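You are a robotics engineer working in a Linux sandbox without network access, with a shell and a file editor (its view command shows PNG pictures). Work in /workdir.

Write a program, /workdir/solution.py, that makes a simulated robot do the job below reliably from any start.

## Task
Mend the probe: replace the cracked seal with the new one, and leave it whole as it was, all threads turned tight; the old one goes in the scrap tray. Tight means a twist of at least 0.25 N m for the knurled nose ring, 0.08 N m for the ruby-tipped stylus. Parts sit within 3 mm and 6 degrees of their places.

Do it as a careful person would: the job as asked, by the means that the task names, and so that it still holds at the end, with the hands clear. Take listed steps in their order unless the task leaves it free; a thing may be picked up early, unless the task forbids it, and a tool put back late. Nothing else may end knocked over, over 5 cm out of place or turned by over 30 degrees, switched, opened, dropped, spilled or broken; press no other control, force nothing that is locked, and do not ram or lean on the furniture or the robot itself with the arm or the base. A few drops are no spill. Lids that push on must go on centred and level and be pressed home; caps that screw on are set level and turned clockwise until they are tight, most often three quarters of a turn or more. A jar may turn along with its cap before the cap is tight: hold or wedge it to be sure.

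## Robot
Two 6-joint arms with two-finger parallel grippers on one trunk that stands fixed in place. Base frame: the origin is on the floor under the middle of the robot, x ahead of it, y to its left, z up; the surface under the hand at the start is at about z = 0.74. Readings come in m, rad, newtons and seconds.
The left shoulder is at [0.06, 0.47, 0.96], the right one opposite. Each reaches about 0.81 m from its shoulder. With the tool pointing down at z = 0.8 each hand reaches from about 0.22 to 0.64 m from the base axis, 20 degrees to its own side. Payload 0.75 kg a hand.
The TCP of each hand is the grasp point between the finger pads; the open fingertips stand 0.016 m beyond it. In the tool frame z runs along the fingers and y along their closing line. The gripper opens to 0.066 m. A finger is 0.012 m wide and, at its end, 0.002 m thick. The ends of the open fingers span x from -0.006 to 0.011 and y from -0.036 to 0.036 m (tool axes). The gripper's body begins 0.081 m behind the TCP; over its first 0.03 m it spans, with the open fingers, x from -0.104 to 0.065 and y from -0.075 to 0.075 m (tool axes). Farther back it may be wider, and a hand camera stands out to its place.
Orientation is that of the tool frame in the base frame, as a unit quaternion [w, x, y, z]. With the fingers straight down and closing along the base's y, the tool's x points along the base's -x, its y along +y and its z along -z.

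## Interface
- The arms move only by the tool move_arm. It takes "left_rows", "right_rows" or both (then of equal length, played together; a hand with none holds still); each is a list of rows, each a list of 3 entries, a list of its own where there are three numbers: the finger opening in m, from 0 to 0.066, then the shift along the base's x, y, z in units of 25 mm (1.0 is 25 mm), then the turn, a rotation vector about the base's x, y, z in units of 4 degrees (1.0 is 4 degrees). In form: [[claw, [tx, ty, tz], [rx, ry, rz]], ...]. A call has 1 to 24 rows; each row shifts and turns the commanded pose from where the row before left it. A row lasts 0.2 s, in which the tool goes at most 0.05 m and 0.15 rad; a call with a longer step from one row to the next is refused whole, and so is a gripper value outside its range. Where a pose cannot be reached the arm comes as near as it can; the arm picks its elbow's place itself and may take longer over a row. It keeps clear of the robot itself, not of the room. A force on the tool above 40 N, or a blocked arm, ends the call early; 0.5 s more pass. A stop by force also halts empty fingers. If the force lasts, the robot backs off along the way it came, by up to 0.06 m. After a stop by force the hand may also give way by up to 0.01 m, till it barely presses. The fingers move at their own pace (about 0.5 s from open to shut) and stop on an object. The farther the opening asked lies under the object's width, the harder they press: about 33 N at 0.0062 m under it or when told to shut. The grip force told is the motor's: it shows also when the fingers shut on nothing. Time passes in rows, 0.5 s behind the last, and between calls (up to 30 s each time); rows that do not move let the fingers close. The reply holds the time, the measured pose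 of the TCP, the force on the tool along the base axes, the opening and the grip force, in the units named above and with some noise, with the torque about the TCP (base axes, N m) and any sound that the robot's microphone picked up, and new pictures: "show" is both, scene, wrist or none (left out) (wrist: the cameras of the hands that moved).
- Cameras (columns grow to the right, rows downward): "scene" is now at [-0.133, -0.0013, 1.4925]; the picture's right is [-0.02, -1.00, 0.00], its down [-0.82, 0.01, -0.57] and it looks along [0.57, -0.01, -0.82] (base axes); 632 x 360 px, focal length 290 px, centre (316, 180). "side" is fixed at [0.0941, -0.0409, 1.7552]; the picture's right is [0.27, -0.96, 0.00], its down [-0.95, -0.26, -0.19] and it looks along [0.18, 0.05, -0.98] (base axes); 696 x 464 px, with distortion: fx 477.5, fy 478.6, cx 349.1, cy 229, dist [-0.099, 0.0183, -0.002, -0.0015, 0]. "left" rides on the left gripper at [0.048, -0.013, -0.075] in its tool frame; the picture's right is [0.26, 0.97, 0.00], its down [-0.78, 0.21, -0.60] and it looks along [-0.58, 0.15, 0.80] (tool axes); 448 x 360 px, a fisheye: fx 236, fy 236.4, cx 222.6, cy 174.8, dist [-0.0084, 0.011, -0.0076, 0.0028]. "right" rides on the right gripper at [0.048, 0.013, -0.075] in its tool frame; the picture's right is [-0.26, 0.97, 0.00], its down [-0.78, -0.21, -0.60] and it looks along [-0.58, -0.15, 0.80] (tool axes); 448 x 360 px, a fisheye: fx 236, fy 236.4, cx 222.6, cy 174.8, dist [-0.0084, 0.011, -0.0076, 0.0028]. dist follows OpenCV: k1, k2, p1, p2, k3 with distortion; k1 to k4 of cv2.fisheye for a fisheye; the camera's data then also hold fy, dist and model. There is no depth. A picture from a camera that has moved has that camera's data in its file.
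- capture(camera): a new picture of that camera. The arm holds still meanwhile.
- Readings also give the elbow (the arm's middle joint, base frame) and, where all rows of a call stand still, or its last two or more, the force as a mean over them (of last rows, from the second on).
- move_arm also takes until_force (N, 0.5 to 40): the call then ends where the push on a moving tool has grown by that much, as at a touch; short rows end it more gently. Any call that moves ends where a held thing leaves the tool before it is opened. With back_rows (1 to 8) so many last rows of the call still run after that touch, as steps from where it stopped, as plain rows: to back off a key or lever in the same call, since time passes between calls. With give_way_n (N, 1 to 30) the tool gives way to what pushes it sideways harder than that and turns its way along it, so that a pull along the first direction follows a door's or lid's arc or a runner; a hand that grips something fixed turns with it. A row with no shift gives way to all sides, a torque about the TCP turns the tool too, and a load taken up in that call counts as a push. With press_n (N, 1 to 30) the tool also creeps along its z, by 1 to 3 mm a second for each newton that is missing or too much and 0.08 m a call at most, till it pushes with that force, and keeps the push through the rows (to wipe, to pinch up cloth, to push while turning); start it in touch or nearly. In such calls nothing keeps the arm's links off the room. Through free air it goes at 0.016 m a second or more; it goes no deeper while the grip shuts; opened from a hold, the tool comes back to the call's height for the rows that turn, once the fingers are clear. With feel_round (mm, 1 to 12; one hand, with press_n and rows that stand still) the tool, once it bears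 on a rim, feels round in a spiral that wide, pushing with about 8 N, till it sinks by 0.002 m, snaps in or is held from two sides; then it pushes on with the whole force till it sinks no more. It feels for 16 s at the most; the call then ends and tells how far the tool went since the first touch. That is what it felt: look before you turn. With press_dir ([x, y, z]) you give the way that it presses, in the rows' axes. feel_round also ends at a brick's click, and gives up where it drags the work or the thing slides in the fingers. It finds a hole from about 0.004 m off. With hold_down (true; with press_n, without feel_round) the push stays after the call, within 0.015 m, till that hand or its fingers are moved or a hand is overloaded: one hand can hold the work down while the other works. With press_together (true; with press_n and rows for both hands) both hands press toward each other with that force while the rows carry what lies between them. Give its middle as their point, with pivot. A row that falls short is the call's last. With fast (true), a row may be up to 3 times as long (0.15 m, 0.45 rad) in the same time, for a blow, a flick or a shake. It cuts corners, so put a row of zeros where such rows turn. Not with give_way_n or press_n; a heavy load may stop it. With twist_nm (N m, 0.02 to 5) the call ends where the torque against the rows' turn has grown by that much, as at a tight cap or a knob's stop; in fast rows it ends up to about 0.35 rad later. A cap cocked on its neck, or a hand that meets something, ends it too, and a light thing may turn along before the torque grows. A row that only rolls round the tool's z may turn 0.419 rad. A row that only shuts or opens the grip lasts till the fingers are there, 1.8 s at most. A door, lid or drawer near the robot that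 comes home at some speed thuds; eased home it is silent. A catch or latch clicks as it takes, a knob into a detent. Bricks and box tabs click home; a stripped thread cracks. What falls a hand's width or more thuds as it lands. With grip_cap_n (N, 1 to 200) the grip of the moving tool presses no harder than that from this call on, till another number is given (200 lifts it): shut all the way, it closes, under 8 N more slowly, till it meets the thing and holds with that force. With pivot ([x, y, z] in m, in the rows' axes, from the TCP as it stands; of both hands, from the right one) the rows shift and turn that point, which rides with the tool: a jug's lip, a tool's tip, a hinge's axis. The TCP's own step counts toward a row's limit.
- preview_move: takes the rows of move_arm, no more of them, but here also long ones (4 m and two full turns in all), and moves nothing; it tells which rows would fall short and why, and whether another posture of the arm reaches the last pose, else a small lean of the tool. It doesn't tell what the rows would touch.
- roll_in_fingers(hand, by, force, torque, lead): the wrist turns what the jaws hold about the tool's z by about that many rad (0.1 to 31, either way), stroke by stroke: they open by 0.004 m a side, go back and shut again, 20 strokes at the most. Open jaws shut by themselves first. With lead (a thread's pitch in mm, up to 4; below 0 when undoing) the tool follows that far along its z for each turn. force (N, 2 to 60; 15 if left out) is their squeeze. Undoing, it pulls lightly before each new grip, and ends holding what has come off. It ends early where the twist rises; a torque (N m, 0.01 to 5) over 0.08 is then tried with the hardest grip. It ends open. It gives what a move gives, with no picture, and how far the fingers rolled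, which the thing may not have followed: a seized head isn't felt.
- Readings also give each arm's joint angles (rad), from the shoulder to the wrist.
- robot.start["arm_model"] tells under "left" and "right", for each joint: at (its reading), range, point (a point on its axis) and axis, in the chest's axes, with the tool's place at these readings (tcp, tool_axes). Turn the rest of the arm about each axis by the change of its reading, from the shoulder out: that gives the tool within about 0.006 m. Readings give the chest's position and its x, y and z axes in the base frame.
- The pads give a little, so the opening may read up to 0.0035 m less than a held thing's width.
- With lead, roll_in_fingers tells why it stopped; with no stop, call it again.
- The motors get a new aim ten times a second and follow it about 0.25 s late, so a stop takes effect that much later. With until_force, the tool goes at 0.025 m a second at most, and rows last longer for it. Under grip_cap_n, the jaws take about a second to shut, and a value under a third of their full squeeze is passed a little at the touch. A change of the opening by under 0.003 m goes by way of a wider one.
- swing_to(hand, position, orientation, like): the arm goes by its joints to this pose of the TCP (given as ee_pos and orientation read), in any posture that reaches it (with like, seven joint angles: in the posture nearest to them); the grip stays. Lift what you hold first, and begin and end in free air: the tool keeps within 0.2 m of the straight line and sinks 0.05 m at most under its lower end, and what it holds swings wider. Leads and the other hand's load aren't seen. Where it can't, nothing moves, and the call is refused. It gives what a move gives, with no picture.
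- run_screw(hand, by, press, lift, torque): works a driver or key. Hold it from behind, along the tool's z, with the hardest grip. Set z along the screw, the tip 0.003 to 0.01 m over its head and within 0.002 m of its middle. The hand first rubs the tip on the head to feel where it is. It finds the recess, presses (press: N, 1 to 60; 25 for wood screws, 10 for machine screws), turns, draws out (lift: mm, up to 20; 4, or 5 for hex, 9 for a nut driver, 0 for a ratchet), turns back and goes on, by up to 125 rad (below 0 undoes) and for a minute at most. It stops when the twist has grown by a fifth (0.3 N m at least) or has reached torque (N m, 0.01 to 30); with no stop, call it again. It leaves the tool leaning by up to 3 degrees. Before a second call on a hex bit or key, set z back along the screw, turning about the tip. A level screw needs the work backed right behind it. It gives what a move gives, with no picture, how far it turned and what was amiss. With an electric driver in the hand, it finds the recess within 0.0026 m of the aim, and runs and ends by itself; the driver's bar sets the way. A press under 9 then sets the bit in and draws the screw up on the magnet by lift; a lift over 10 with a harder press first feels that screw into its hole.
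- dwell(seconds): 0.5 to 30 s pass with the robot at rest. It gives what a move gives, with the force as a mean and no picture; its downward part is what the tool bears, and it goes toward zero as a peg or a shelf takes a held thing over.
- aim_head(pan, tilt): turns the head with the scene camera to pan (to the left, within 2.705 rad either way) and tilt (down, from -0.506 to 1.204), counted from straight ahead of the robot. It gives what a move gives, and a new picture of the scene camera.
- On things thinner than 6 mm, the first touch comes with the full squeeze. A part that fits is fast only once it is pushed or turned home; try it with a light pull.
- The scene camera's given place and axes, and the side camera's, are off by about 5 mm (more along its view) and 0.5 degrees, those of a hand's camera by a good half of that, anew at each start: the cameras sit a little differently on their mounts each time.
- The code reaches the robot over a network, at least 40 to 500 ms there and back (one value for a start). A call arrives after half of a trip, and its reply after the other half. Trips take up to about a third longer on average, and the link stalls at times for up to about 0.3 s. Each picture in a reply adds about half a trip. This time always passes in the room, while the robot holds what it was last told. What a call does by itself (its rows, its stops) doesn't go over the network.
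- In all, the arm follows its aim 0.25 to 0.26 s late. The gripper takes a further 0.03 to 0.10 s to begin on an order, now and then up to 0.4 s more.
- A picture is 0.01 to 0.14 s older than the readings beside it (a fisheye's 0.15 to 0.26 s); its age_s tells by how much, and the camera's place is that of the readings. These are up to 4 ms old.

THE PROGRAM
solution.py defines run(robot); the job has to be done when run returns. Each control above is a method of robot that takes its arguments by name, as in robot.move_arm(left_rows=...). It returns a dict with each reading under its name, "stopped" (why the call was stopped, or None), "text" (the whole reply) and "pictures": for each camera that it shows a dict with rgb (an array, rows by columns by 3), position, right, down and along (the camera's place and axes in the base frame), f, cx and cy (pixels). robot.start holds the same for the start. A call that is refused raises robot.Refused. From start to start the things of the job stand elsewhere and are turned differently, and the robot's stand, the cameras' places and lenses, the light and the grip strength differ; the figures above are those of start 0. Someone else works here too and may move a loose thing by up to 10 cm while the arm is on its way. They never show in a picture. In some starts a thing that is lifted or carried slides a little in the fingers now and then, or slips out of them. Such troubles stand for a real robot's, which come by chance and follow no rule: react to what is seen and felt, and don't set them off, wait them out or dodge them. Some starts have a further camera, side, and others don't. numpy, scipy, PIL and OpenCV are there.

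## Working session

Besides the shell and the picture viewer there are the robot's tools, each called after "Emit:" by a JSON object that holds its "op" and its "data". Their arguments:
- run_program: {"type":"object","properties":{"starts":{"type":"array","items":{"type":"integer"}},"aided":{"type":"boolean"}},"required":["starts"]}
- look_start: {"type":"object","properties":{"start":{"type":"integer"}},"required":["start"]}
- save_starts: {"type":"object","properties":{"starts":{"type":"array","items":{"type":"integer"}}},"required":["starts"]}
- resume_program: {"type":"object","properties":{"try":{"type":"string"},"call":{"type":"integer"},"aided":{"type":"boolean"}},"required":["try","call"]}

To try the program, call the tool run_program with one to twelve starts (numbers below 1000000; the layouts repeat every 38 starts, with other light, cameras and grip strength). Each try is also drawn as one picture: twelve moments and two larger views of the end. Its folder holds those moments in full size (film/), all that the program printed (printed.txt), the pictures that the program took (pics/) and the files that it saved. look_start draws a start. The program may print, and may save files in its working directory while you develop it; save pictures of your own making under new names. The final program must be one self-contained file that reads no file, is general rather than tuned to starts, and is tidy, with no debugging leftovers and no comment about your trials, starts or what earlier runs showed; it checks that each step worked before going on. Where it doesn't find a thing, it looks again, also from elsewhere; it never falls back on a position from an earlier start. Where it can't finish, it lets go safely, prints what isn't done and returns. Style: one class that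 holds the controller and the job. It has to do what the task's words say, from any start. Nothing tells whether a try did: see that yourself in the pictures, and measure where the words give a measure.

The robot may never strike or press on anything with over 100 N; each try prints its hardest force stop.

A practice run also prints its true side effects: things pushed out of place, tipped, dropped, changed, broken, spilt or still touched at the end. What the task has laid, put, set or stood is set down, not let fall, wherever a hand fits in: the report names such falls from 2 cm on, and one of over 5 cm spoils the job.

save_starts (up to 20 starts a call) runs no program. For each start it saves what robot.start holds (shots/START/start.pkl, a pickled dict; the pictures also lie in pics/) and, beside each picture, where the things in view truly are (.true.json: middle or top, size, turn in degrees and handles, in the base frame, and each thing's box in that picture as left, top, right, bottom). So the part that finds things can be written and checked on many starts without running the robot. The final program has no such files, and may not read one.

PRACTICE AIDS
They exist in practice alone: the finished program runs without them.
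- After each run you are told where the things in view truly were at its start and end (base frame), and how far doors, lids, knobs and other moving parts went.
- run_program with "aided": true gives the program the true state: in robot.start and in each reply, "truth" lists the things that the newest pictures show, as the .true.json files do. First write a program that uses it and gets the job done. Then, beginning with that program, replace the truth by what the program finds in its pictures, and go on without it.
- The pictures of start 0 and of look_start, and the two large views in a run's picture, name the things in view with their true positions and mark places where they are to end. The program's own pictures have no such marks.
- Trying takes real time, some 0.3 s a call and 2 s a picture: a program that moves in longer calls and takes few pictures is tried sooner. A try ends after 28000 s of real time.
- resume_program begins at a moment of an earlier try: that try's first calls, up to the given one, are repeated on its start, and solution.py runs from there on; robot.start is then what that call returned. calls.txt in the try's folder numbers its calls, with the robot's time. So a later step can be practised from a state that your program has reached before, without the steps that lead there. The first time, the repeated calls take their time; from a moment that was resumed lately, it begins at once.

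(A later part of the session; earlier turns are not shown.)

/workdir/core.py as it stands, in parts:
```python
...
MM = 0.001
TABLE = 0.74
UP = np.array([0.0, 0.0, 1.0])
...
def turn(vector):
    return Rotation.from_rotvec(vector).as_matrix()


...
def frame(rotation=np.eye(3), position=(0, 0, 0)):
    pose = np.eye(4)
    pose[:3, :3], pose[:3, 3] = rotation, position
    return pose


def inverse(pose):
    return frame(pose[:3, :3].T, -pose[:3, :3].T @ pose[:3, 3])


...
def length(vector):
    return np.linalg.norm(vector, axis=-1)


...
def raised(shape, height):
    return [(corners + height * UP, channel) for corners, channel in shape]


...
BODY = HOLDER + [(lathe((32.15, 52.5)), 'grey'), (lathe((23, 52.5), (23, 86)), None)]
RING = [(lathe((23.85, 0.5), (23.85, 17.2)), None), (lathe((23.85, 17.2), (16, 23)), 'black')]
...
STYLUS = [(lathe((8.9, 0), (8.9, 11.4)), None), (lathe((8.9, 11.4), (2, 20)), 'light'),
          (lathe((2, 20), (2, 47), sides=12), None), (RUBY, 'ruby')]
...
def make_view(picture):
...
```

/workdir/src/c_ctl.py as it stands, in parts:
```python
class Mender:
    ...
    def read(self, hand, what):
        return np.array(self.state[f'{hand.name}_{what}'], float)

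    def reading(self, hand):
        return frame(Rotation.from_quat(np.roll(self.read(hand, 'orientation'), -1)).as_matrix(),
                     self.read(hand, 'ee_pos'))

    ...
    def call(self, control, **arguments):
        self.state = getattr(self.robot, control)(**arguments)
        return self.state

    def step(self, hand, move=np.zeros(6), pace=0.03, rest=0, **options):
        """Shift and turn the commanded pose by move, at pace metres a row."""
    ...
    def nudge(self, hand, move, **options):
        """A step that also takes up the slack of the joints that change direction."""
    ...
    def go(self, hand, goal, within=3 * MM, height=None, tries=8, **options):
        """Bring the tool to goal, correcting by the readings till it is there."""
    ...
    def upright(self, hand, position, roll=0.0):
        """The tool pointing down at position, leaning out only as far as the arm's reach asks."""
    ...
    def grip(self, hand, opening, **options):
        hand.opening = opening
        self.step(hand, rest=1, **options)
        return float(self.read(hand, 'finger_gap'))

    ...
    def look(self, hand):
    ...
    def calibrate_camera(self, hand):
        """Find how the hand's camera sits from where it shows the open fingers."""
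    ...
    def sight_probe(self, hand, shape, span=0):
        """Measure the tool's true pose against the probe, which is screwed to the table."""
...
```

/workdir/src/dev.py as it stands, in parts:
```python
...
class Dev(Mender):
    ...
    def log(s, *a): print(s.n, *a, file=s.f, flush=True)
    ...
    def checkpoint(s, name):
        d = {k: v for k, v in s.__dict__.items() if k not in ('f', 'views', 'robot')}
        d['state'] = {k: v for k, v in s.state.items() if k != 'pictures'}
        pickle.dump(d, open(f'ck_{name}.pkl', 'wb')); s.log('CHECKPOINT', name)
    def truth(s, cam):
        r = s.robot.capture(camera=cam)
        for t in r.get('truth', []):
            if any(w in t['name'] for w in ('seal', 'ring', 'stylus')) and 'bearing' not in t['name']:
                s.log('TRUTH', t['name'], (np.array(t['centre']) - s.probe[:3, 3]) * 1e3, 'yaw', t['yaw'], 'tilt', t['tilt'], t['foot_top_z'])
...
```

```bash
cd /workdir && ls && ls runs && cat src/a_geom.py && cat src/b_vis.py
```

```text
an1.pkl
an1.py
an2.py
ba.py
ba0.pkl
ba1.pkl
ba1.py
base.py
core.py
e1.py
e2.py
e3.py
fing.py
fing2.py
kin.py
mk.py
mos.py
pics
runs
shots
solution.py
src
start0
summ.py
v
vis.py
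003_start0
004_start0
005_start18
005_start22
005_start23
005_start29
005_start3
005_start6
005_start7
005_start8
006_start10
006_start3
007_start0
008_start0
009_start10
"""Replace the seal of a touch probe with two soft arms, guided by the hand cameras."""
from types import SimpleNamespace

import cv2
import numpy as np
from scipy.ndimage import map_coordinates
from scipy.spatial.transform import Rotation

MM = 0.001
TABLE = 0.74
UP = np.array([0.0, 0.0, 1.0])
DOWN = np.diag([-1.0, 1.0, -1.0])
OPEN = 0.066
TIP = 16 * MM
JOINTS = [0, 1, 3, 4, 5, 6]
SLACK = np.array([5, 13, 3, 3, 2, 5]) * 1e-3
WRIST = 0.2
STRETCH = 0.598


# ---------------------------------------------------------------- poses

def turn(vector):
    return Rotation.from_rotvec(vector).as_matrix()


def rotvec(matrix):
    return Rotation.from_matrix(matrix).as_rotvec()


def frame(rotation=np.eye(3), position=(0, 0, 0)):
    pose = np.eye(4)
    pose[:3, :3], pose[:3, 3] = rotation, position
    return pose


def inverse(pose):
    return frame(pose[:3, :3].T, -pose[:3, :3].T @ pose[:3, 3])


def apply(pose, points):
    return np.asarray(points) @ pose[:3, :3].T + pose[:3, 3]


def shifted(pose, by):
    return frame(pose[:3, :3], pose[:3, 3] + by)


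def difference(goal, pose):
    """Shift and turn, along the base's axes, that take pose to goal."""
    return np.r_[goal[:3, 3] - pose[:3, 3], rotvec(goal[:3, :3] @ pose[:3, :3].T)]


def length(vector):
    return np.linalg.norm(vector, axis=-1)


def unit(vector):
    return vector / (length(vector)[..., None] + 1e-12)


# ---------------------------------------------------------------- shapes
# A shape is a list of convex solids, from back to front as seen from above: their
# corners, and the picture channel that is higher inside their outline than outside.

def lathe(*profile, sides=48):
    angle = np.arange(sides) * 2 * np.pi / sides
    return np.vstack([np.c_[r * np.cos(angle), r * np.sin(angle), np.full(sides, z)]
                      for r, z in profile]) * MM


def block(xs, ys, zs):
    return np.array([[x, y, z] for x in xs for y in ys for z in zs]) * MM


def raised(shape, height):
    return [(corners + height * UP, channel) for corners, channel in shape]


def fingers(gap):
    shape = []
    for side in (-1, 1):
        tip = block((-1.3, 8.5), (0, 1.9), (16,))
        root = block((-12.9, 15.2), (3.2, 16.1), (-16.9,))
        tip, root = ((part + [0, gap / 2, 0]) * [1, side, 1] for part in (tip, root))
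        shape += [(np.vstack([tip, root]), 'black'), (root, None)]
    return shape


HOLDER = [(block((-67.15, -40), (-11.67, 11.67), (0, 4.5)), 'red'),
          (block((40, 67.15), (-11.67, 11.67), (0, 4.5)), 'red'),
          (np.vstack([block((-44.6, 44.6), (-40.4, 40.4), (1.2, 33.6)),
                      block((-43.4, 43.4), (-41.6, 41.6), (1.2, 33.6)),
                      block((-43.2, 43.2), (-40.2, 40.2), (0, 35))]), 'red')]
BODY = HOLDER + [(lathe((32.15, 52.5)), 'grey'), (lathe((23, 52.5), (23, 86)), None)]
RING = [(lathe((23.85, 0.5), (23.85, 17.2)), None), (lathe((23.85, 17.2), (16, 23)), 'black')]
RUBY = lathe(*[(2.7 * np.cos(a), 48 + 2.7 * np.sin(a)) for a in np.linspace(-1.4, 1.4, 9)], sides=20)
STYLUS = [(lathe((8.9, 0), (8.9, 11.4)), None), (lathe((8.9, 11.4), (2, 20)), 'light'),
          (lathe((2, 20), (2, 47), sides=12), None), (RUBY, 'ruby')]


# ---------------------------------------------------------------- pictures

def make_view(picture):
    rgb = np.asarray(picture['rgb'], np.float32)
    red, green, blue = cv2.split(cv2.GaussianBlur(rgb, (0, 0), 0.7))
    axes = np.array([picture['right'], picture['down'], picture['along']]).T
    return SimpleNamespace(
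        rgb=rgb, pose=frame(turn(rotvec(axes)), picture['position']),
        focal=np.array([picture['f'], picture.get('fy', picture['f'])]),
        centre=np.array([picture['cx'], picture['cy']]),
        lens=np.r_[np.asarray(picture['dist'])[::-1], 1] if picture.get('model') == 'fisheye' else None,
        hidden=np.zeros(red.shape, bool),
        channels=dict(red=red - green, ruby=red - green, grey=green - red, green=green - red,
                      light=(red + green + blue) / 3, black=-red))


def project(view, points):
    """Pixels of points given in the camera's frame."""
    points = np.atleast_2d(points)
    off = length(points[:, :2]) + 1e-12
    angle = np.arctan2(off, points[:, 2])
    if view.lens is None:
        radius = np.tan(np.minimum(angle, 1.5))
    else:
        radius = angle * np.polyval(view.lens, angle ** 2)
    return points[:, :2] * (radius / off)[:, None] * view.focal + view.centre


def rays(view, pixels):
    """Directions of pixels in the camera's frame."""
    flat = (np.atleast_2d(pixels) - view.centre) / view.focal
    radius = length(flat) + 1e-12
    angle = np.arctan(radius)
    for _ in range(0 if view.lens is None else 6):
        angle = radius / np.polyval(view.lens, angle ** 2)
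    return np.c_[flat * (np.sin(angle) / radius)[:, None], np.cos(angle)]


def pixel_values(image, pixels):
    rows = np.clip(np.rint(pixels[..., 1]), 0, image.shape[0] - 1).astype(int)
    columns = np.clip(np.rint(pixels[..., 0]), 0, image.shape[1] - 1).astype(int)
    return image[rows, columns]


def in_picture(view, pixels):
    return ((pixels > 3) & (pixels < np.array(view.hidden.shape[::-1]) - 4)).all(-1)


def outline(view, shape, pose, spacing=3.0):
    """Visible outline of a shape at pose (camera frame): channel, points, pixels, normals."""
    hulls = []
    for corners, _ in shape:
        seen = apply(pose, corners)
        flat = seen[:, :2] / np.maximum(seen[:, 2:], 1e-3)
        order = cv2.convexHull(flat.astype(np.float32), returnPoints=False)[:, 0]
        sides = np.roll(flat[order], -1, 0) - flat[order]
        outward = unit(np.c_[sides[:, 1], -sides[:, 0]])
        hulls.append((corners[order], outward, (flat[order] * outward).sum(1)))
    pieces = []
    for index, (_, channel) in enumerate(shape):
        if channel is None:
            continue
        loop = np.vstack([hulls[index][0], hulls[index][0][:1]])
        way = np.r_[0, np.cumsum(length(np.diff(project(view, apply(pose, loop)), axis=0)) + 1e-9)]
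        count = int(np.clip(way[-1] / spacing, 10, 200))
        at = (np.arange(count) + 0.5) / count * way[-1]
        side = np.searchsorted(way, at) - 1
        along = np.diff(loop, axis=0)[side]
        points = loop[side] + along * ((at - way[side]) / np.diff(way)[side])[:, None]
        seen = apply(pose, points)
        pixels = project(view, seen)
        keep = (seen[:, 2] > 0.01) & in_picture(view, pixels) & ~pixel_values(view.hidden, pixels)
        flat = seen[:, :2] / np.maximum(seen[:, 2:], 1e-3)
        for other, (_, outward, offset) in enumerate(hulls):
            if other > index or (other < index and shape[other][1] == channel):
                keep &= (flat @ outward.T - offset).max(1) > 2 / view.focal[0]
        tangent = project(view, apply(pose, points + unit(along) * 1e-4)) - pixels
        if keep.any():
            normals = unit(np.c_[tangent[:, 1], -tangent[:, 0]])
            pieces.append((channel, points[keep], pixels[keep], normals[keep]))
    return pieces


def find_edges(image, pixels, normals, reach):
    """Where, along each normal, the image falls most steeply, and by how much."""
    steps = np.arange(-reach - 1.5, reach + 1.6, 0.5)
    spots = pixels[:, None] + normals[:, None] * steps[None, :, None]
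    values = map_coordinates(image, [spots[..., 1], spots[..., 0]], order=1, mode='nearest')
    fall = values[:, :-4] - values[:, 4:]
    before, here, after, steps = fall[:, :-2], fall[:, 1:-1], fall[:, 2:], steps[3:-3]
    peaks = here * ((here >= before) & (here >= after))
    best = np.arange(len(pixels)), np.argmax(peaks * np.exp(-0.5 * (steps / reach) ** 2), 1)
    bend = np.minimum(before[best] - 2 * here[best] + after[best], -1e-6)
    offset = steps[best[1]] + np.clip(0.25 * (before[best] - after[best]) / bend, -0.5, 0.5)
    return pixels + normals * offset[:, None], peaks[best]


def slide_onto(view, shape, pose, span):
    """Slide a shape over the picture, by up to span pixels, to where its outline fits best."""
    pieces = outline(view, shape, pose, 5.0)
    if not pieces:
        return pose
    steps = np.arange(-span, span + 1, 2.0)
    shifts = np.stack(np.meshgrid(steps, steps), -1).reshape(-1, 1, 2)
    score = 0
    for channel, _, pixels, normals in pieces:
        inner, outer = (pixel_values(view.channels[channel], pixels + shifts + side * normals) for side in (-3, 3))
        score = score + np.clip(inner - outer, -10, 35).sum(1)
    middle = np.vstack([piece[2] for piece in pieces]).mean(0)
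    old, new = rays(view, [middle, middle + shifts[np.argmax(score), 0]])
    return frame(turn(np.cross(old, new))) @ pose


def fit_shape(view, shape, pose, freedom, reaches=(9, 6, 4, 3, 2, 2)):
    """Fit a shape's outline to the picture.

    freedom is how far the pose may be off: shifts along and turns about the shape's own axes.
    Gives the pose, the share of the visible outline that fits, and that outline's point count.
    """
    def moved(change):
        return pose @ frame(turn(change[3:] * freedom[3:]), change[:3] * freedom[:3])

    freedom, change = np.asarray(freedom, float), np.zeros(6)
    for reach in reaches:
        pieces = outline(view, shape, moved(change))
        if not pieces:
            return pose, 0.0, 0
        found = [find_edges(view.channels[channel], pixels, normals, reach) for channel, _, pixels, normals in pieces]
        points, normals = (np.vstack([piece[k] for piece in pieces]) for k in (1, 3))
        edges, strength = (np.concatenate([pair[k] for pair in found]) for k in (0, 1))

        def misses(change):
            return ((project(view, apply(moved(change), points)) - edges) * normals).sum(1)

        scale = max(0.4, reach / 5)
        for _ in range(3):
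            miss = misses(change)
            slope = np.array([misses(change + step) - miss for step in np.eye(6) * 1e-3]).T * 1e3
            weight = (strength > 7) * np.minimum(strength / 25, 1) ** 2 / (scale ** 2 + miss ** 2) / 4
            change = change - np.linalg.solve(slope.T @ (slope * weight[:, None]) + np.eye(6),
                                              slope.T @ (weight * miss) + change)
    return moved(change), float(np.mean((abs(misses(change)) < 0.9) & (strength > 7))), len(points)
```

```bash
cd /workdir && cat src/c_ctl.py && cat src/dev.py && cat mk.py && ls e*.py && cat mos.py
```

```text
class Mender:
    """The controller of both arms, and the job."""

    def __init__(self, robot):
        self.robot = robot
        self.state = robot.start
        self.hands = {}
        for name in ('left', 'right'):
            model = robot.start['arm_model'][name]
            chest = np.array(robot.start['chest position'])
            hand = SimpleNamespace(name=name, model=model, chest=chest, shoulder=chest + model['point'][1],
                                   opening=OPEN, slack=np.zeros(6), bias=np.zeros(6))
            hand.mount = inverse(self.reading(hand)) @ make_view(robot.start['pictures'][name]).pose
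            self.hands[name] = hand
        self.probe = None

    # ------------------------------------------------------------ readings

    def read(self, hand, what):
        return np.array(self.state[f'{hand.name}_{what}'], float)

    def reading(self, hand):
        return frame(Rotation.from_quat(np.roll(self.read(hand, 'orientation'), -1)).as_matrix(),
                     self.read(hand, 'ee_pos'))

    def heading(self, hand, position):
        """The turn about the vertical that points x from the shoulder at position."""
        out = position[:2] - hand.shoulder[:2]
        return turn(np.arctan2(out[1], out[0]) * UP)

    def pose(self, hand):
        """The tool's pose, with the error that the camera last found taken out."""
        pose = self.reading(hand)
        tilt = turn(self.heading(hand, pose[:3, 3]) @ hand.bias[3:])
        return frame(tilt @ pose[:3, :3], pose[:3, 3] + hand.bias[:3])

    def kinematics(self, hand, angles):
        """The tool's pose and its Jacobian at these joint angles."""
        model, chain, lines = hand.model, frame(position=hand.chest), []
        for angle, joint in zip(angles, JOINTS):
            axis, point = unit(np.array(model['axis'][joint])), np.array(model['point'][joint])
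            lines.append((chain[:3, :3] @ axis, apply(chain, point)))
            swing = turn(axis * (angle - model['at'][joint]))
            chain = chain @ frame(swing, point - swing @ point)
        tool = chain @ frame(turn(rotvec(np.array(model['tool_axes']).T)), model['tcp'])
        return tool, np.array([np.r_[np.cross(axis, tool[:3, 3] - point), axis] for axis, point in lines]).T

    # ------------------------------------------------------------ motion

    def call(self, control, **arguments):
        self.state = getattr(self.robot, control)(**arguments)
        return self.state

    def step(self, hand, move=np.zeros(6), pace=0.03, rest=0, **options):
        """Shift and turn the commanded pose by move, at pace metres a row."""
        move = np.asarray(move, float)
        count = max(1, int(np.ceil(max(length(move[:3]) / pace, length(move[3:]) / 0.14))))
        row = [hand.opening, (move[:3] / count / 0.025).tolist(), (np.degrees(move[3:]) / count / 4).tolist()]
        rows = [row] * count + [[hand.opening, [0, 0, 0], [0, 0, 0]]] * rest
        for first in range(0, len(rows), 24):
            if self.call('move_arm', **{hand.name + '_rows': rows[first:first + 24]}, **options)['stopped']:
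                break
        return self.state

    def nudge(self, hand, move, **options):
        """A step that also takes up the slack of the joints that change direction."""
        before = self.read(hand, 'joint angles')[JOINTS]
        jacobian = self.kinematics(hand, before)[1]
        weighted = jacobian.T * [1, 1, 1, 0.04, 0.04, 0.04]
        wanted = np.linalg.solve(weighted @ jacobian + 2e-5 * np.eye(6), weighted @ move)
        extra = (np.sign(wanted) * SLACK - hand.slack) * np.clip(abs(wanted) / 0.004, 0, 1)
        self.step(hand, move + jacobian @ extra, **options)
        went = self.read(hand, 'joint angles')[JOINTS] - before
        hand.slack = np.where(abs(went) > 0.005, np.sign(went) * SLACK,
                              np.clip(hand.slack + wanted + extra - went, -SLACK, SLACK))
        return self.state

    def go(self, hand, goal, within=3 * MM, height=None, tries=8, **options):
        """Bring the tool to goal, correcting by the readings till it is there."""
        for attempt in range(tries + 1):
            miss = difference(goal, self.pose(hand))
            if (length(miss[:2]) < within and abs(miss[2]) < (height or within)
                    and length(miss[3:]) < 0.008 + 5 * within):
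                return True
            if attempt == tries or self.nudge(hand, miss * (1 if attempt < 2 else 0.7), **options)['stopped']:
                return False

    def upright(self, hand, position, roll=0.0):
        """The tool pointing down at position, leaning out only as far as the arm's reach asks."""
        heading = self.heading(hand, np.asarray(position))
        for lean in np.arange(0, 1.2, 0.01):
            rotation = heading @ turn([0, -lean, 0]) @ turn(roll * UP) @ DOWN
            if length(position - WRIST * rotation[:, 2] - hand.shoulder) < STRETCH:
                break
        return frame(rotation, position)

    def grip(self, hand, opening, **options):
        hand.opening = opening
        self.step(hand, rest=1, **options)
        return float(self.read(hand, 'finger_gap'))

    # ------------------------------------------------------------ seeing

    def look(self, hand):
        view = make_view(self.robot.capture(camera=hand.name)['pictures'][hand.name])
        gap = float(self.read(hand, 'finger_gap'))
        hidden = np.zeros(view.hidden.shape, np.uint8)
        for corners, _ in fingers(gap)[::2]:
            for near, far in ((0, 0.6), (0.6, 1.2), (1.2, 1.6)):
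                piece = np.vstack([corners[:4] + (corners[4:] - corners[:4]) * share for share in (near, far)])
                pixels = project(view, apply(inverse(hand.mount), piece))
                cv2.fillConvexPoly(hidden, cv2.convexHull(np.rint(pixels).astype(np.int32)), 1)
        view.hidden = cv2.dilate(hidden, np.ones((7, 7), np.uint8)) > 0
        view.pose = self.pose(hand) @ hand.mount
        return view

    def calibrate_camera(self, hand):
        """Find how the hand's camera sits from where it shows the open fingers."""
        view = self.look(hand)
        view.hidden[:] = False
        nominal = inverse(hand.mount)
        shape = [(apply(nominal, corners), channel) for corners, channel in fingers(OPEN)]
        pose, share, _ = fit_shape(view, shape, slide_onto(view, shape, frame(), 0), [3 * MM, 3 * MM, 5 * MM] + [0.004] * 3,
                                   (16, 12, 8, 5, 3, 2, 2))
        if share > 0.7:
            hand.mount = inverse(pose @ nominal)
        return share

    def sight_probe(self, hand, shape, span=0):
        """Measure the tool's true pose against the probe, which is screwed to the table."""
        view = self.look(hand)
        guess = inverse(view.pose) @ self.probe
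        if span:
            guess = slide_onto(view, shape, guess, span)
        seen, share, count = fit_shape(view, shape, guess, [0.02] * 3 + [0.1] * 3)
        if share > 0.6 and count > 80:
            read = self.reading(hand)
            hand.bias = difference(self.probe @ inverse(hand.mount @ seen), read)
            hand.bias[3:] = self.heading(hand, read[:3, 3]).T @ hand.bias[3:]
        return share, count


import pickle, time, traceback
np.set_printoptions(precision=2, suppress=True, linewidth=200)
class Dev(Mender):
    def __init__(s, robot):
        s.f = open('log.txt', 'w'); s.n = 0; s.views = []
        outer = s
        class R:
            Refused = robot.Refused; start = robot.start
            def __getattr__(_, name):
                def f(**k):
                    outer.n += 1
                    return getattr(robot, name)(**k)
                return f
        if STATE:
            s.__dict__.update(pickle.loads(STATE)); s.robot = R()
        else:
            super().__init__(R())
    def log(s, *a): print(s.n, *a, file=s.f, flush=True)
    def where(s, hand):
        p = s.pose(hand); o = s.probe[:3, 3] if s.probe is not None else 0
        return 'p%s tilt%s q6 %.2f gap %.1f/%.0fN F%s T%s' % (np.round((p[:3, 3] - o) * 1e3, 1), np.round(np.degrees(p[:2, 2]), 1), s.read(hand, 'joint angles')[6], s.read(hand, 'finger_gap') * 1e3, s.read(hand, 'finger_force'), s.read(hand, 'wrist_force').round(0).astype(int), s.read(hand, 'ft_torque'))
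    def call(s, control, **k):
        r = super().call(control, **k)
        h = k.get('hand') or ('left' if 'left_rows' in k else 'right')
        extra = [l for l in r['text'].split('\n') if not l.startswith(('left_', 'right_', 'chest', 'head', 't:')) and 'joints allow' not in l and 'mean' not in l]
        s.log(' ', control[:4], h[0], {a: (round(b, 3) if isinstance(b, float) else b) for a, b in k.items() if not a.endswith('rows') and a != 'hand'} or '', 't%.0f' % r['t'], s.where(s.hands[h]), ' | '.join(extra))
        return r
    def look(s, hand, *a, **k):
        v = super().look(hand, *a, **k)
        s.views.append(dict(n=s.n, hand=hand.name, rgb=v.rgb.astype(np.uint8), pose=v.pose, focal=v.focal, centre=v.centre, lens=v.lens, hidden=np.packbits(v.hidden), mount=hand.mount, tool=s.pose(hand), probe=s.probe, gap=float(s.read(hand, 'finger_gap'))))
        return v
    def checkpoint(s, name):
        d = {k: v for k, v in s.__dict__.items() if k not in ('f', 'views', 'robot')}
        d['state'] = {k: v for k, v in s.state.items() if k != 'pictures'}
        pickle.dump(d, open(f'ck_{name}.pkl', 'wb')); s.log('CHECKPOINT', name)
    def truth(s, cam):
        r = s.robot.capture(camera=cam)
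        for t in r.get('truth', []):
            if any(w in t['name'] for w in ('seal', 'ring', 'stylus')) and 'bearing' not in t['name']:
                s.log('TRUTH', t['name'], (np.array(t['centre']) - s.probe[:3, 3]) * 1e3, 'yaw', t['yaw'], 'tilt', t['tilt'], t['foot_top_z'])
    def finish(s):
        pickle.dump(s.views, open('views.pkl', 'wb')); s.f.close()
def _wrap(name):
    def f(s, *a, **k):
        r = getattr(Mender, name)(s, *a, **k)
        hand = a[0] if a and hasattr(a[0], 'bias') else None
        s.log(name.upper(), r if not isinstance(r, np.ndarray) else np.round(r[:3, 3] * 1e3, 1) if r.shape == (4, 4) else np.round(r * 1e3, 1), ('bias %s %s' % (hand.bias[:3] * 1e3, np.degrees(hand.bias[3:]))) if hand and name == 'sight_probe' else '')
        return r
    setattr(Dev, name, f)
for _n in ('sight_probe', 'calibrate_camera'): _wrap(_n)
def run(robot):
    m = Dev(robot)
    try: experiment(m)
    except Exception: m.log(traceback.format_exc()); print(traceback.format_exc()[-600:])
    finally: m.finish()
import sys,glob
core=''.join(open(f).read() for f in sorted(glob.glob('src/?_*.py')))
open('core.py','w').write(core)
if sys.argv[1]=='final': open('solution.py','w').write(core.rstrip()+'\n'); sys.exit()
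st=repr(open(sys.argv[2],'rb').read()) if len(sys.argv)>2 else 'None'
open('solution.py','w').write(core+'\nSTATE='+st+'\n'+open('src/dev.py').read()+open(sys.argv[1]).read())
e1.py
e2.py
e3.py
import sys,cv2,numpy as np,glob
def mosaic(files,out,cols=4,scale=1.0,crop=None):
    ims=[]
    for f in files:
        im=cv2.imread(f) if isinstance(f,str) else f
        if crop: im=im[crop[1]:crop[3],crop[0]:crop[2]]
        im=cv2.resize(im,None,fx=scale,fy=scale,interpolation=cv2.INTER_CUBIC)
        if isinstance(f,str): cv2.putText(im,f.split('/')[-1][:-4],(3,14),0,0.5,(0,255,255),1)
        ims.append(im)
    h=max(i.shape[0] for i in ims); w=max(i.shape[1] for i in ims)
    rows=(len(ims)+cols-1)//cols
    g=np.zeros((rows*h,cols*w,3),np.uint8)
    for k,i in enumerate(ims): g[k//cols*h:k//cols*h+i.shape[0],k%cols*w:k%cols*w+i.shape[1]]=i
    cv2.imwrite(out,g)
if __name__=='__main__':
    cols=int(sys.argv[1]); sc=float(sys.argv[2]); crop=eval(sys.argv[3])
    mosaic(sys.argv[4:],'/workdir/v/a.png',cols,sc,crop)
```

```bash
cd /workdir && cat e1.py; echo ------; cat e2.py; echo ------; cat e3.py; echo -----; cat runs/007_start0/log.txt | cut -c1-220; ls runs/007_start0 runs/007_start0/pics
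```

```text
def experiment(m):
    t={t['name']:t for t in m.robot.start['truth']}['knurled nose ring']
    m.probe=frame(turn(np.radians(t['yaw'])*UP),t['centre'][:2]+[TABLE]); P=m.probe[:3,3]
    h,o=m.hands['left'],m.hands['right']
    m.go(o,m.upright(o,np.array([0.22,-0.40,1.05])),0.02)
    whole=BODY+raised(RING,86*MM)+raised(STYLUS,111*MM)
    m.go(h,m.upright(h,P+[0,0,0.21],-1.2),0.005)
    m.calibrate_camera(h)
    m.sight_probe(h,whole,44)
    m.go(h,m.upright(h,P+[0,0,0.19]),0.002); m.sight_probe(h,whole)
    m.go(h,m.upright(h,P+[0,0,0.145]),0.002); m.sight_probe(h,whole)
    m.go(h,m.upright(h,P+[0,0,0.128]),0.0007,tries=15); m.sight_probe(h,whole)
    m.go(h,m.upright(h,P+[0,0,0.128]),0.0007,tries=15)
    m.checkpoint('a')
    m.grip(h,0.026); m.sight_probe(h,whole)
    for i in range(8):
        r=m.call('roll_in_fingers',hand='left',by=-6.3,force=25,lead=-1.0)
        m.truth('left'); m.look(h)
        if m.read(h,'finger_force')>3: break
    m.checkpoint('b')
------
def roll(m,h,a,dz=0,**k):
    z=m.reading(h)[:3,2]
    return m.step(h,np.r_[0,0,dz,-z*a],**k)
def experiment(m):
    P=m.probe[:3,3]
    h,o=m.hands['left'],m.hands['right']
    whole=BODY+raised(RING,86*MM)+raised(STYLUS,111*MM)
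    roll(m,h,-2.7)
    for k in range(3):
        m.grip(h,0.0,grip_cap_n=25)
        for i in range(4):
            roll(m,h,1.35,0.0003); m.truth('left')
        m.look(h)
        if k<2: m.grip(h,0.035); roll(m,h,-5.4); m.truth('left')
    m.checkpoint('b')
    for i in range(4):
        m.step(h,[0,0,0.006,0,0,0]); m.truth('left')
    m.look(h)
    m.checkpoint('c')
------
def experiment(m):
    m.probe=frame(np.eye(3),[0.3,-0.03,0.74]); P=m.probe[:3,3]
    h,o=m.hands['left'],m.hands['right']
    m.go(o,m.upright(o,np.array([0.22,-0.40,1.05])),0.02)
    m.go(h,m.upright(h,P+[0,0,0.25]),0.02)
    G=m.upright(h,P+[0,0,0.13]); m.go(h,G,0.002)
    out={}
    def rec(k): out.setdefault(k,[]).append(difference(m.pose(h),G))
    for i in range(6): m.step(h); rec('zero')
    for i in range(12): m.step(h,[1e-5*(-1)**i,0,0,0,0,0]); rec('tiny')
    for i in range(12): m.step(h,[0,0,1e-3*(-1)**i,0,0,0]); rec('z1')
    for i in range(12): m.step(h,[0,0,10e-3*(-1)**i,0,0,0]); rec('z10')
    for i in range(12): m.step(h,[0,0,10e-3*(-1)**i,0,0,0],pace=0.001); rec('z10slow')
    rng=np.random.default_rng(1)
    for trial in range(5):
        off=np.r_[rng.normal(size=2)*0.01,0.02,0,0,0]
        for pol in ('slack.7','plain1','plain.5','pos.7'):
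            m.step(h,off)
            for i in range(10):
                e=difference(G,m.pose(h))
                if i<2: m.nudge(h,e)
                elif pol=='slack.7': m.nudge(h,e*.7)
                elif pol=='pos.7': m.step(h,e*[.7,.7,.3,0,0,0])
                else: m.step(h,e*float(pol[5:]))
                rec(pol)
    pickle.dump(out,open('o.pkl','wb'))
-----
1   move r  t2 p[-187.9 -453.3  317.8] tilt[0.2 1.2] q6 -0.04 gap 66.0/0N F[3 3 4] T[-0.08 -0.07 -0.13] 
2   move l  t6 p[ -2.1   0.1 203.5] tilt[-1.7  1.3] q6 -1.20 gap 66.0/0N F[-12  13  -3] T[-0.12  0.    0.1 ] 
3   move l  t7 p[  2.   -1.2 211.7] tilt[ 0.2 -0. ] q6 -1.21 gap 66.0/0N F[ 13 -15   2] T[0.01 0.09 0.12] 
4 CALIBRATE_CAMERA 1.0 
5 SIGHT_PROBE (0.9663865546218487, 238) bias [ 1.43  0.56 -0.9 ] [ 2.74  0.78 -2.15]
6   move l  t10 p[  4.8   4.9 190.5] tilt[3.8 2.4] q6 0.05 gap 66.0/0N F[  9 -10   2] T[ 0.07  0.13 -0.09] 
7   move l  t10 p[ -6.4  -2.1 185.5] tilt[-0.2  0.5] q6 0.04 gap 66.0/0N F[-12  12  -2] T[-0.02 -0.08  0.13] 
8   move l  t11 p[ -2.5   0.3 187.8] tilt[-0.5  0.3] q6 0.02 gap 66.0/0N F[-11  11  -3] T[-0.04 -0.14  0.13] 
9   move l  t12 p[ -0.2  -0.9 191.2] tilt[-0.1 -0. ] q6 0.02 gap 66.0/0N F[-8  9 -1] T[0.03 0.07 0.12] 
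10 SIGHT_PROBE (0.959349593495935, 246) bias [ 1.32  0.72 -1.23] [ 2.87  0.97 -2.35]
11   move l  t13 p[  2.9  -0.8 147. ] tilt[ 0.3 -0.5] q6 0.01 gap 66.0/0N F[ 0 -2  4] T[0.12 0.05 0.11] 
12   move l  t14 p[ -2.3   0.  140.7] tilt[0.1 0.4] q6 0.02 gap 66.0/0N F[ 8 -7  1] T[ 0.    0.07 -0.1 ] 
13   move l  t15 p[ -3.3   2.4 140.2] tilt[-0.6  0.6] q6 0.02 gap 66.0/0N F[-3  3 -3] T[ 0.01 -0.11 -0.16] 
14   move l  t16 p[ -0.2   0.8 145.6] tilt[-0.1  0.2] q6 0.02 gap 66.0/0N F[-5  6 -3] T[-0.12 -0.02  0.11] 
15 SIGHT_PROBE (0.8950819672131147, 305) bias [ 0.68  1.12 -2.59] [ 2.74  1.05 -2.72]
16   move l  t16 p[  1.9  -1.4 132.9] tilt[ 0.6 -0.9] q6 0.02 gap 66.0/0N F[ 1 -2  3] T[ 0.01  0.09 -0.06] 
17   move l  t17 p[ -0.6   2.8 125.4] tilt[-0.3  0.7] q6 0.02 gap 66.0/0N F[-8 10  0] T[-0.09 -0.03 -0.07] 
18   move l  t18 p[  0.2   0.  127.7] tilt[-0.2  0.1] q6 0.02 gap 66.0/0N F[-6  9 -1] T[ 0.13  0.05 -0.12] 
19 SIGHT_PROBE (0.8704819277108434, 332) bias [ 1.19  2.   -2.73] [ 2.97  1.2  -2.91]
20   move l  t19 p[  0.5  -1.  128. ] tilt[0.1 0.1] q6 0.02 gap 66.0/0N F[ 6 -6 -1] T[ 0.06  0.14 -0.02] 
21   move l  t20 p[  0.1  -1.3 127.1] tilt[ 0.3 -0. ] q6 0.02 gap 66.0/0N F[ 12 -13  -1] T[0.07 0.11 0.06] 
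22   move l  t20 p[ -1.9  -1.5 128.8] tilt[-0.1 -0.4] q6 0.02 gap 66.0/0N F[ 10 -12  -2] T[-0.04 -0.12  0.12] 
23   move l  t21 p[ -1.9   0.  128.6] tilt[0.  0.1] q6 0.02 gap 66.0/0N F[ 1 -2  1] T[0.07 0.12 0.1 ] 
24   move l  t22 p[ -0.5   0.8 128.5] tilt[0.1 0.1] q6 0.02 gap 66.0/0N F[ 1 -1  1] T[ 0.09  0.11 -0.04] 
25   move l  t23 p[ -0.1   1.6 128.3] tilt[-0.1  0.2] q6 0.02 gap 66.0/0N F[-7  8  0] T[-0.03 -0.13 -0.13] 
26   move l  t24 p[ -0.5   1.7 126.7] tilt[-0.3  0.4] q6 0.02 gap 66.0/0N F[-10  12  -1] T[-0.06 -0.15 -0.13] 
27   move l  t24 p[  0.9   0.  126.9] tilt[-0.1 -0.1] q6 0.02 gap 66.0/0N F[-7  9 -2] T[-0.01 -0.05 -0.13] 
28   move l  t25 p[  2.2  -1.  127.2] tilt[ 0.3 -0.3] q6 0.02 gap 66.0/0N F[ 10 -13   0] T[ 0.03  0.11 -0.05] 
29   move l  t26 p[  1.1  -0.3 127.1] tilt[-0.  -0.2] q6 0.02 gap 66.0/0N F[ 11 -12  -1] T[-0.04 -0.12 -0.04] 
30   move l  t26 p[  0.3   1.1 127.7] tilt[-0.  0.] q6 0.02 gap 66.0/0N F[ 10 -10  -4] T[-0.11 -0.04 -0.01] 
31   move l  t27 p[ -0.3   2.4 127.8] tilt[-0.1  0.3] q6 0.02 gap 66.0/0N F[-3  4 -2] T[-0.1   0.   -0.09] 
32   move l  t28 p[ -0.2   0.8 128.5] tilt[0.  0.1] q6 0.02 gap 66.0/0N F[-7  9 -2] T[-0.05 -0.09 -0.09] 
33   move l  t29 p[  0.1   0.2 130.9] tilt[-0.1  0.1] q6 0.02 gap 66.0/0N F[-9 11 -1] T[-0.05 -0.12 -0.1 ] 
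34   move l  t30 p[  1.3  -1.2 130.5] tilt[ 0.3 -0.3] q6 0.02 gap 66.0/0N F[-1  3  2] T[ 0.13  0.02 -0.11] 
34 CHECKPOINT a
35   move l  t31 p[  0.9  -2.4 128.4] tilt[ 0.5 -0.5] q6 0.02 gap 25.8/0N F[ 4 -3  2] T[0.03 0.11 0.04] 
36 SIGHT_PROBE (0.88, 300) bias [ 1.35  0.73 -1.63] [ 2.84  0.89 -2.79]
37   roll l {'by': -6.3, 'force': 25, 'lead': -1.0} t73 p[  0.9  -1.2 129.9] tilt[-0.8 -0.6] q6 3.06 gap 16.7/23N F[-4  3 -1] T[-0.14 -0.15 -0.12] fingers rolled: -2.234 | strokes: 6 | stopped: the arm has no room for th
38 TRUTH new seal [-52. 116.   5.] yaw -85.0 tilt 0 [0.74, 0.75]
38 TRUTH knurled nose ring [ 0.  0. 97.] yaw -90.0 tilt 0 [0.826, 0.849]
38 TRUTH ruby-tipped stylus [  0.   0. 136.] yaw 24.0 tilt 0 [0.851, 0.902]
39 CHECKPOINT b
runs/007_start0:
calls.txt
ck_a.pkl
ck_b.pkl
film
film.png
log.txt
pics
printed.txt
solution.py
views.pkl

runs/007_start0/pics:
000_left.json
000_left.png
000_right.json
000_right.png
000_scene.json
000_scene.png
000_side.json
000_side.png
005_left.json
005_left.png
006_left.json
006_left.png
012_left.json
012_left.png
017_left.json
017_left.png
022_left.json
022_left.png
041_left.json
041_left.png
044_left.json
044_left.png
045_left.json
045_left.png
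```

View /workdir/start0/pics/000_scene.png

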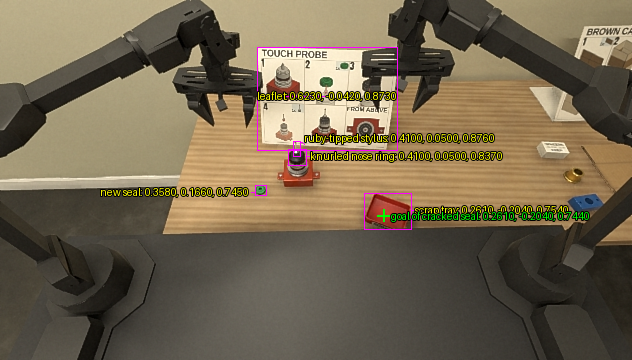

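```bash
cd /workdir && python3 - <<'E'
import re
s=open('src/c_ctl.py').read()
s=s.replace("""            hand.mount = inverse(self.reading(hand)) @ make_view(robot.start['pictures'][name]).pose
""","""            hand.aim = self.reading(hand)
            hand.mount = inverse(hand.aim) @ make_view(robot.start['pictures'][name]).pose
""")
s=s.replace("""        for first in range(0, len(rows), 24):
            if self.call('move_arm', **{hand.name + '_rows': rows[first:first + 24]}, **options)['stopped']:
                break
        return self.state
""","""        hand.aim = frame(turn(move[3:]) @ hand.aim[:3, :3], hand.aim[:3, 3] + move[:3])
        for first in range(0, len(rows), 24):
            if self.call('move_arm', **{hand.name + '_rows': rows[first:first + 24]}, **options)['stopped']:
                hand.aim = self.reading(hand)
                break
        return self.state
""")
s=s.replace("def step(self, hand, move=np.zeros(6), pace=0.03, rest=0, **options):","def step(self, hand, move=np.zeros(6), pace=0.03, swing=0.14, rest=0, **options):")
s=s.replace("length(move[3:]) / 0.14","length(move[3:]) / swing")
s=s.replace("""            if attempt == tries or self.nudge(hand, miss * (1 if attempt < 2 else 0.7), **options)['stopped']:
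                return False
""","""            if attempt == tries:
                return False
            if attempt < 2 or length(miss[3:]) > 0.02 or abs(miss[2]) > 5 * MM:
                self.nudge(hand, miss * (1 if attempt < 2 else 0.7), **options)
            else:
                self.step(hand, miss * [0.7, 0.7, 0.3, 0, 0, 0], **options)
            if self.state['stopped']:
                return False
""")
open('src/c_ctl.py','w').write(s)
E
cat > e4.py <<'E'
def roll(m,h,a,dz=0,**k):
    z=h.aim[:3,2]
    return m.step(h,np.r_[0,0,dz,-z*a],swing=0.3 if dz==0 else 0.14,**k)
def experiment(m):
    t={t['name']:t for t in m.robot.start['truth']}['knurled nose ring']
    m.probe=frame(turn(np.radians(t['yaw'])*UP),t['centre'][:2]+[TABLE]); P=m.probe[:3,3]
    h,o=m.hands['left'],m.hands['right']
    m.go(o,m.upright(o,np.array([0.22,-0.40,1.05])),0.02)
    m.log(m.state['text'])
    whole=BODY+raised(RING,86*MM)+raised(STYLUS,111*MM)
    m.go(h,m.upright(h,P+[0,0,0.21],-1.2),0.005)
    m.calibrate_camera(h)
    m.sight_probe(h,whole,44)
    m.go(h,m.upright(h,P+[0,0,0.19]),0.002); m.sight_probe(h,whole)
    for a in (1.35,1.35,-2.7,-1.35,-1.35):
        roll(m,h,a); m.sight_probe(h,whole); m.log(m.read(h,'joint angles')*1000)
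    m.go(h,m.upright(h,P+[0,0,0.145],-2.7),0.002); m.sight_probe(h,whole)
    m.go(h,m.upright(h,P+[0,0,0.128],-2.7),0.001,height=0.002,tries=15); m.sight_probe(h,whole)
    m.go(h,m.upright(h,P+[0,0,0.128],-2.7),0.001,height=0.002,tries=15)
    m.checkpoint('a')
    for k in range(3):
        m.grip(h,0.0,grip_cap_n=25)
        for i in range(4):
            roll(m,h,1.35,0.0002); m.truth('left')
        m.look(h)
        if k<2: m.grip(h,0.035); roll(m,h,-5.4); m.truth('left')
    m.checkpoint('b')
    for i in range(4):
        m.step(h,[0,0,0.006,0,0,0]); m.truth('left')
    m.look(h)
    m.checkpoint('c')
E
python3 mk.py e4.py
```

```text
(no output)
```

Emit:
{"op": "run_program", "data": {"starts": [0], "aided": true}}

```text
start 0: the program ran to its end; ended at 88 s after 84 calls; force stops 0; side effects: tp stylus is still touched; picture: runs/010_start0/film.png
truly, at the start (base frame, m): new seal middle [0.358, 0.166, 0.745], turned -85.0 degrees; knurled nose ring middle [0.41, 0.05, 0.837], turned -90.0 degrees; ruby-tipped stylus middle [0.41, 0.05, 0.876], turned -90.0 degrees; scrap top [0.261, -0.204, 0.744], turned -116.0 degrees; scrap tray middle [0.261, -0.204, 0.754], turned -116.0 degrees; leaflet middle [0.623, -0.042, 0.873], turned -96.0 degrees
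truly, at the end (base frame, m): new seal middle [0.358, 0.166, 0.745], turned -85.0 degrees; knurled nose ring middle [0.41, 0.05, 0.837], turned -90.0 degrees; ruby-tipped stylus middle [0.41, 0.05, 0.878], turned 89.0 degrees; scrap top [0.261, -0.204, 0.744], turned -116.0 degrees; leaflet middle [0.623, -0.042, 0.873], turned -96.0 degrees; scrap tray middle [0.261, -0.204, 0.754], turned -116.0 degrees
```

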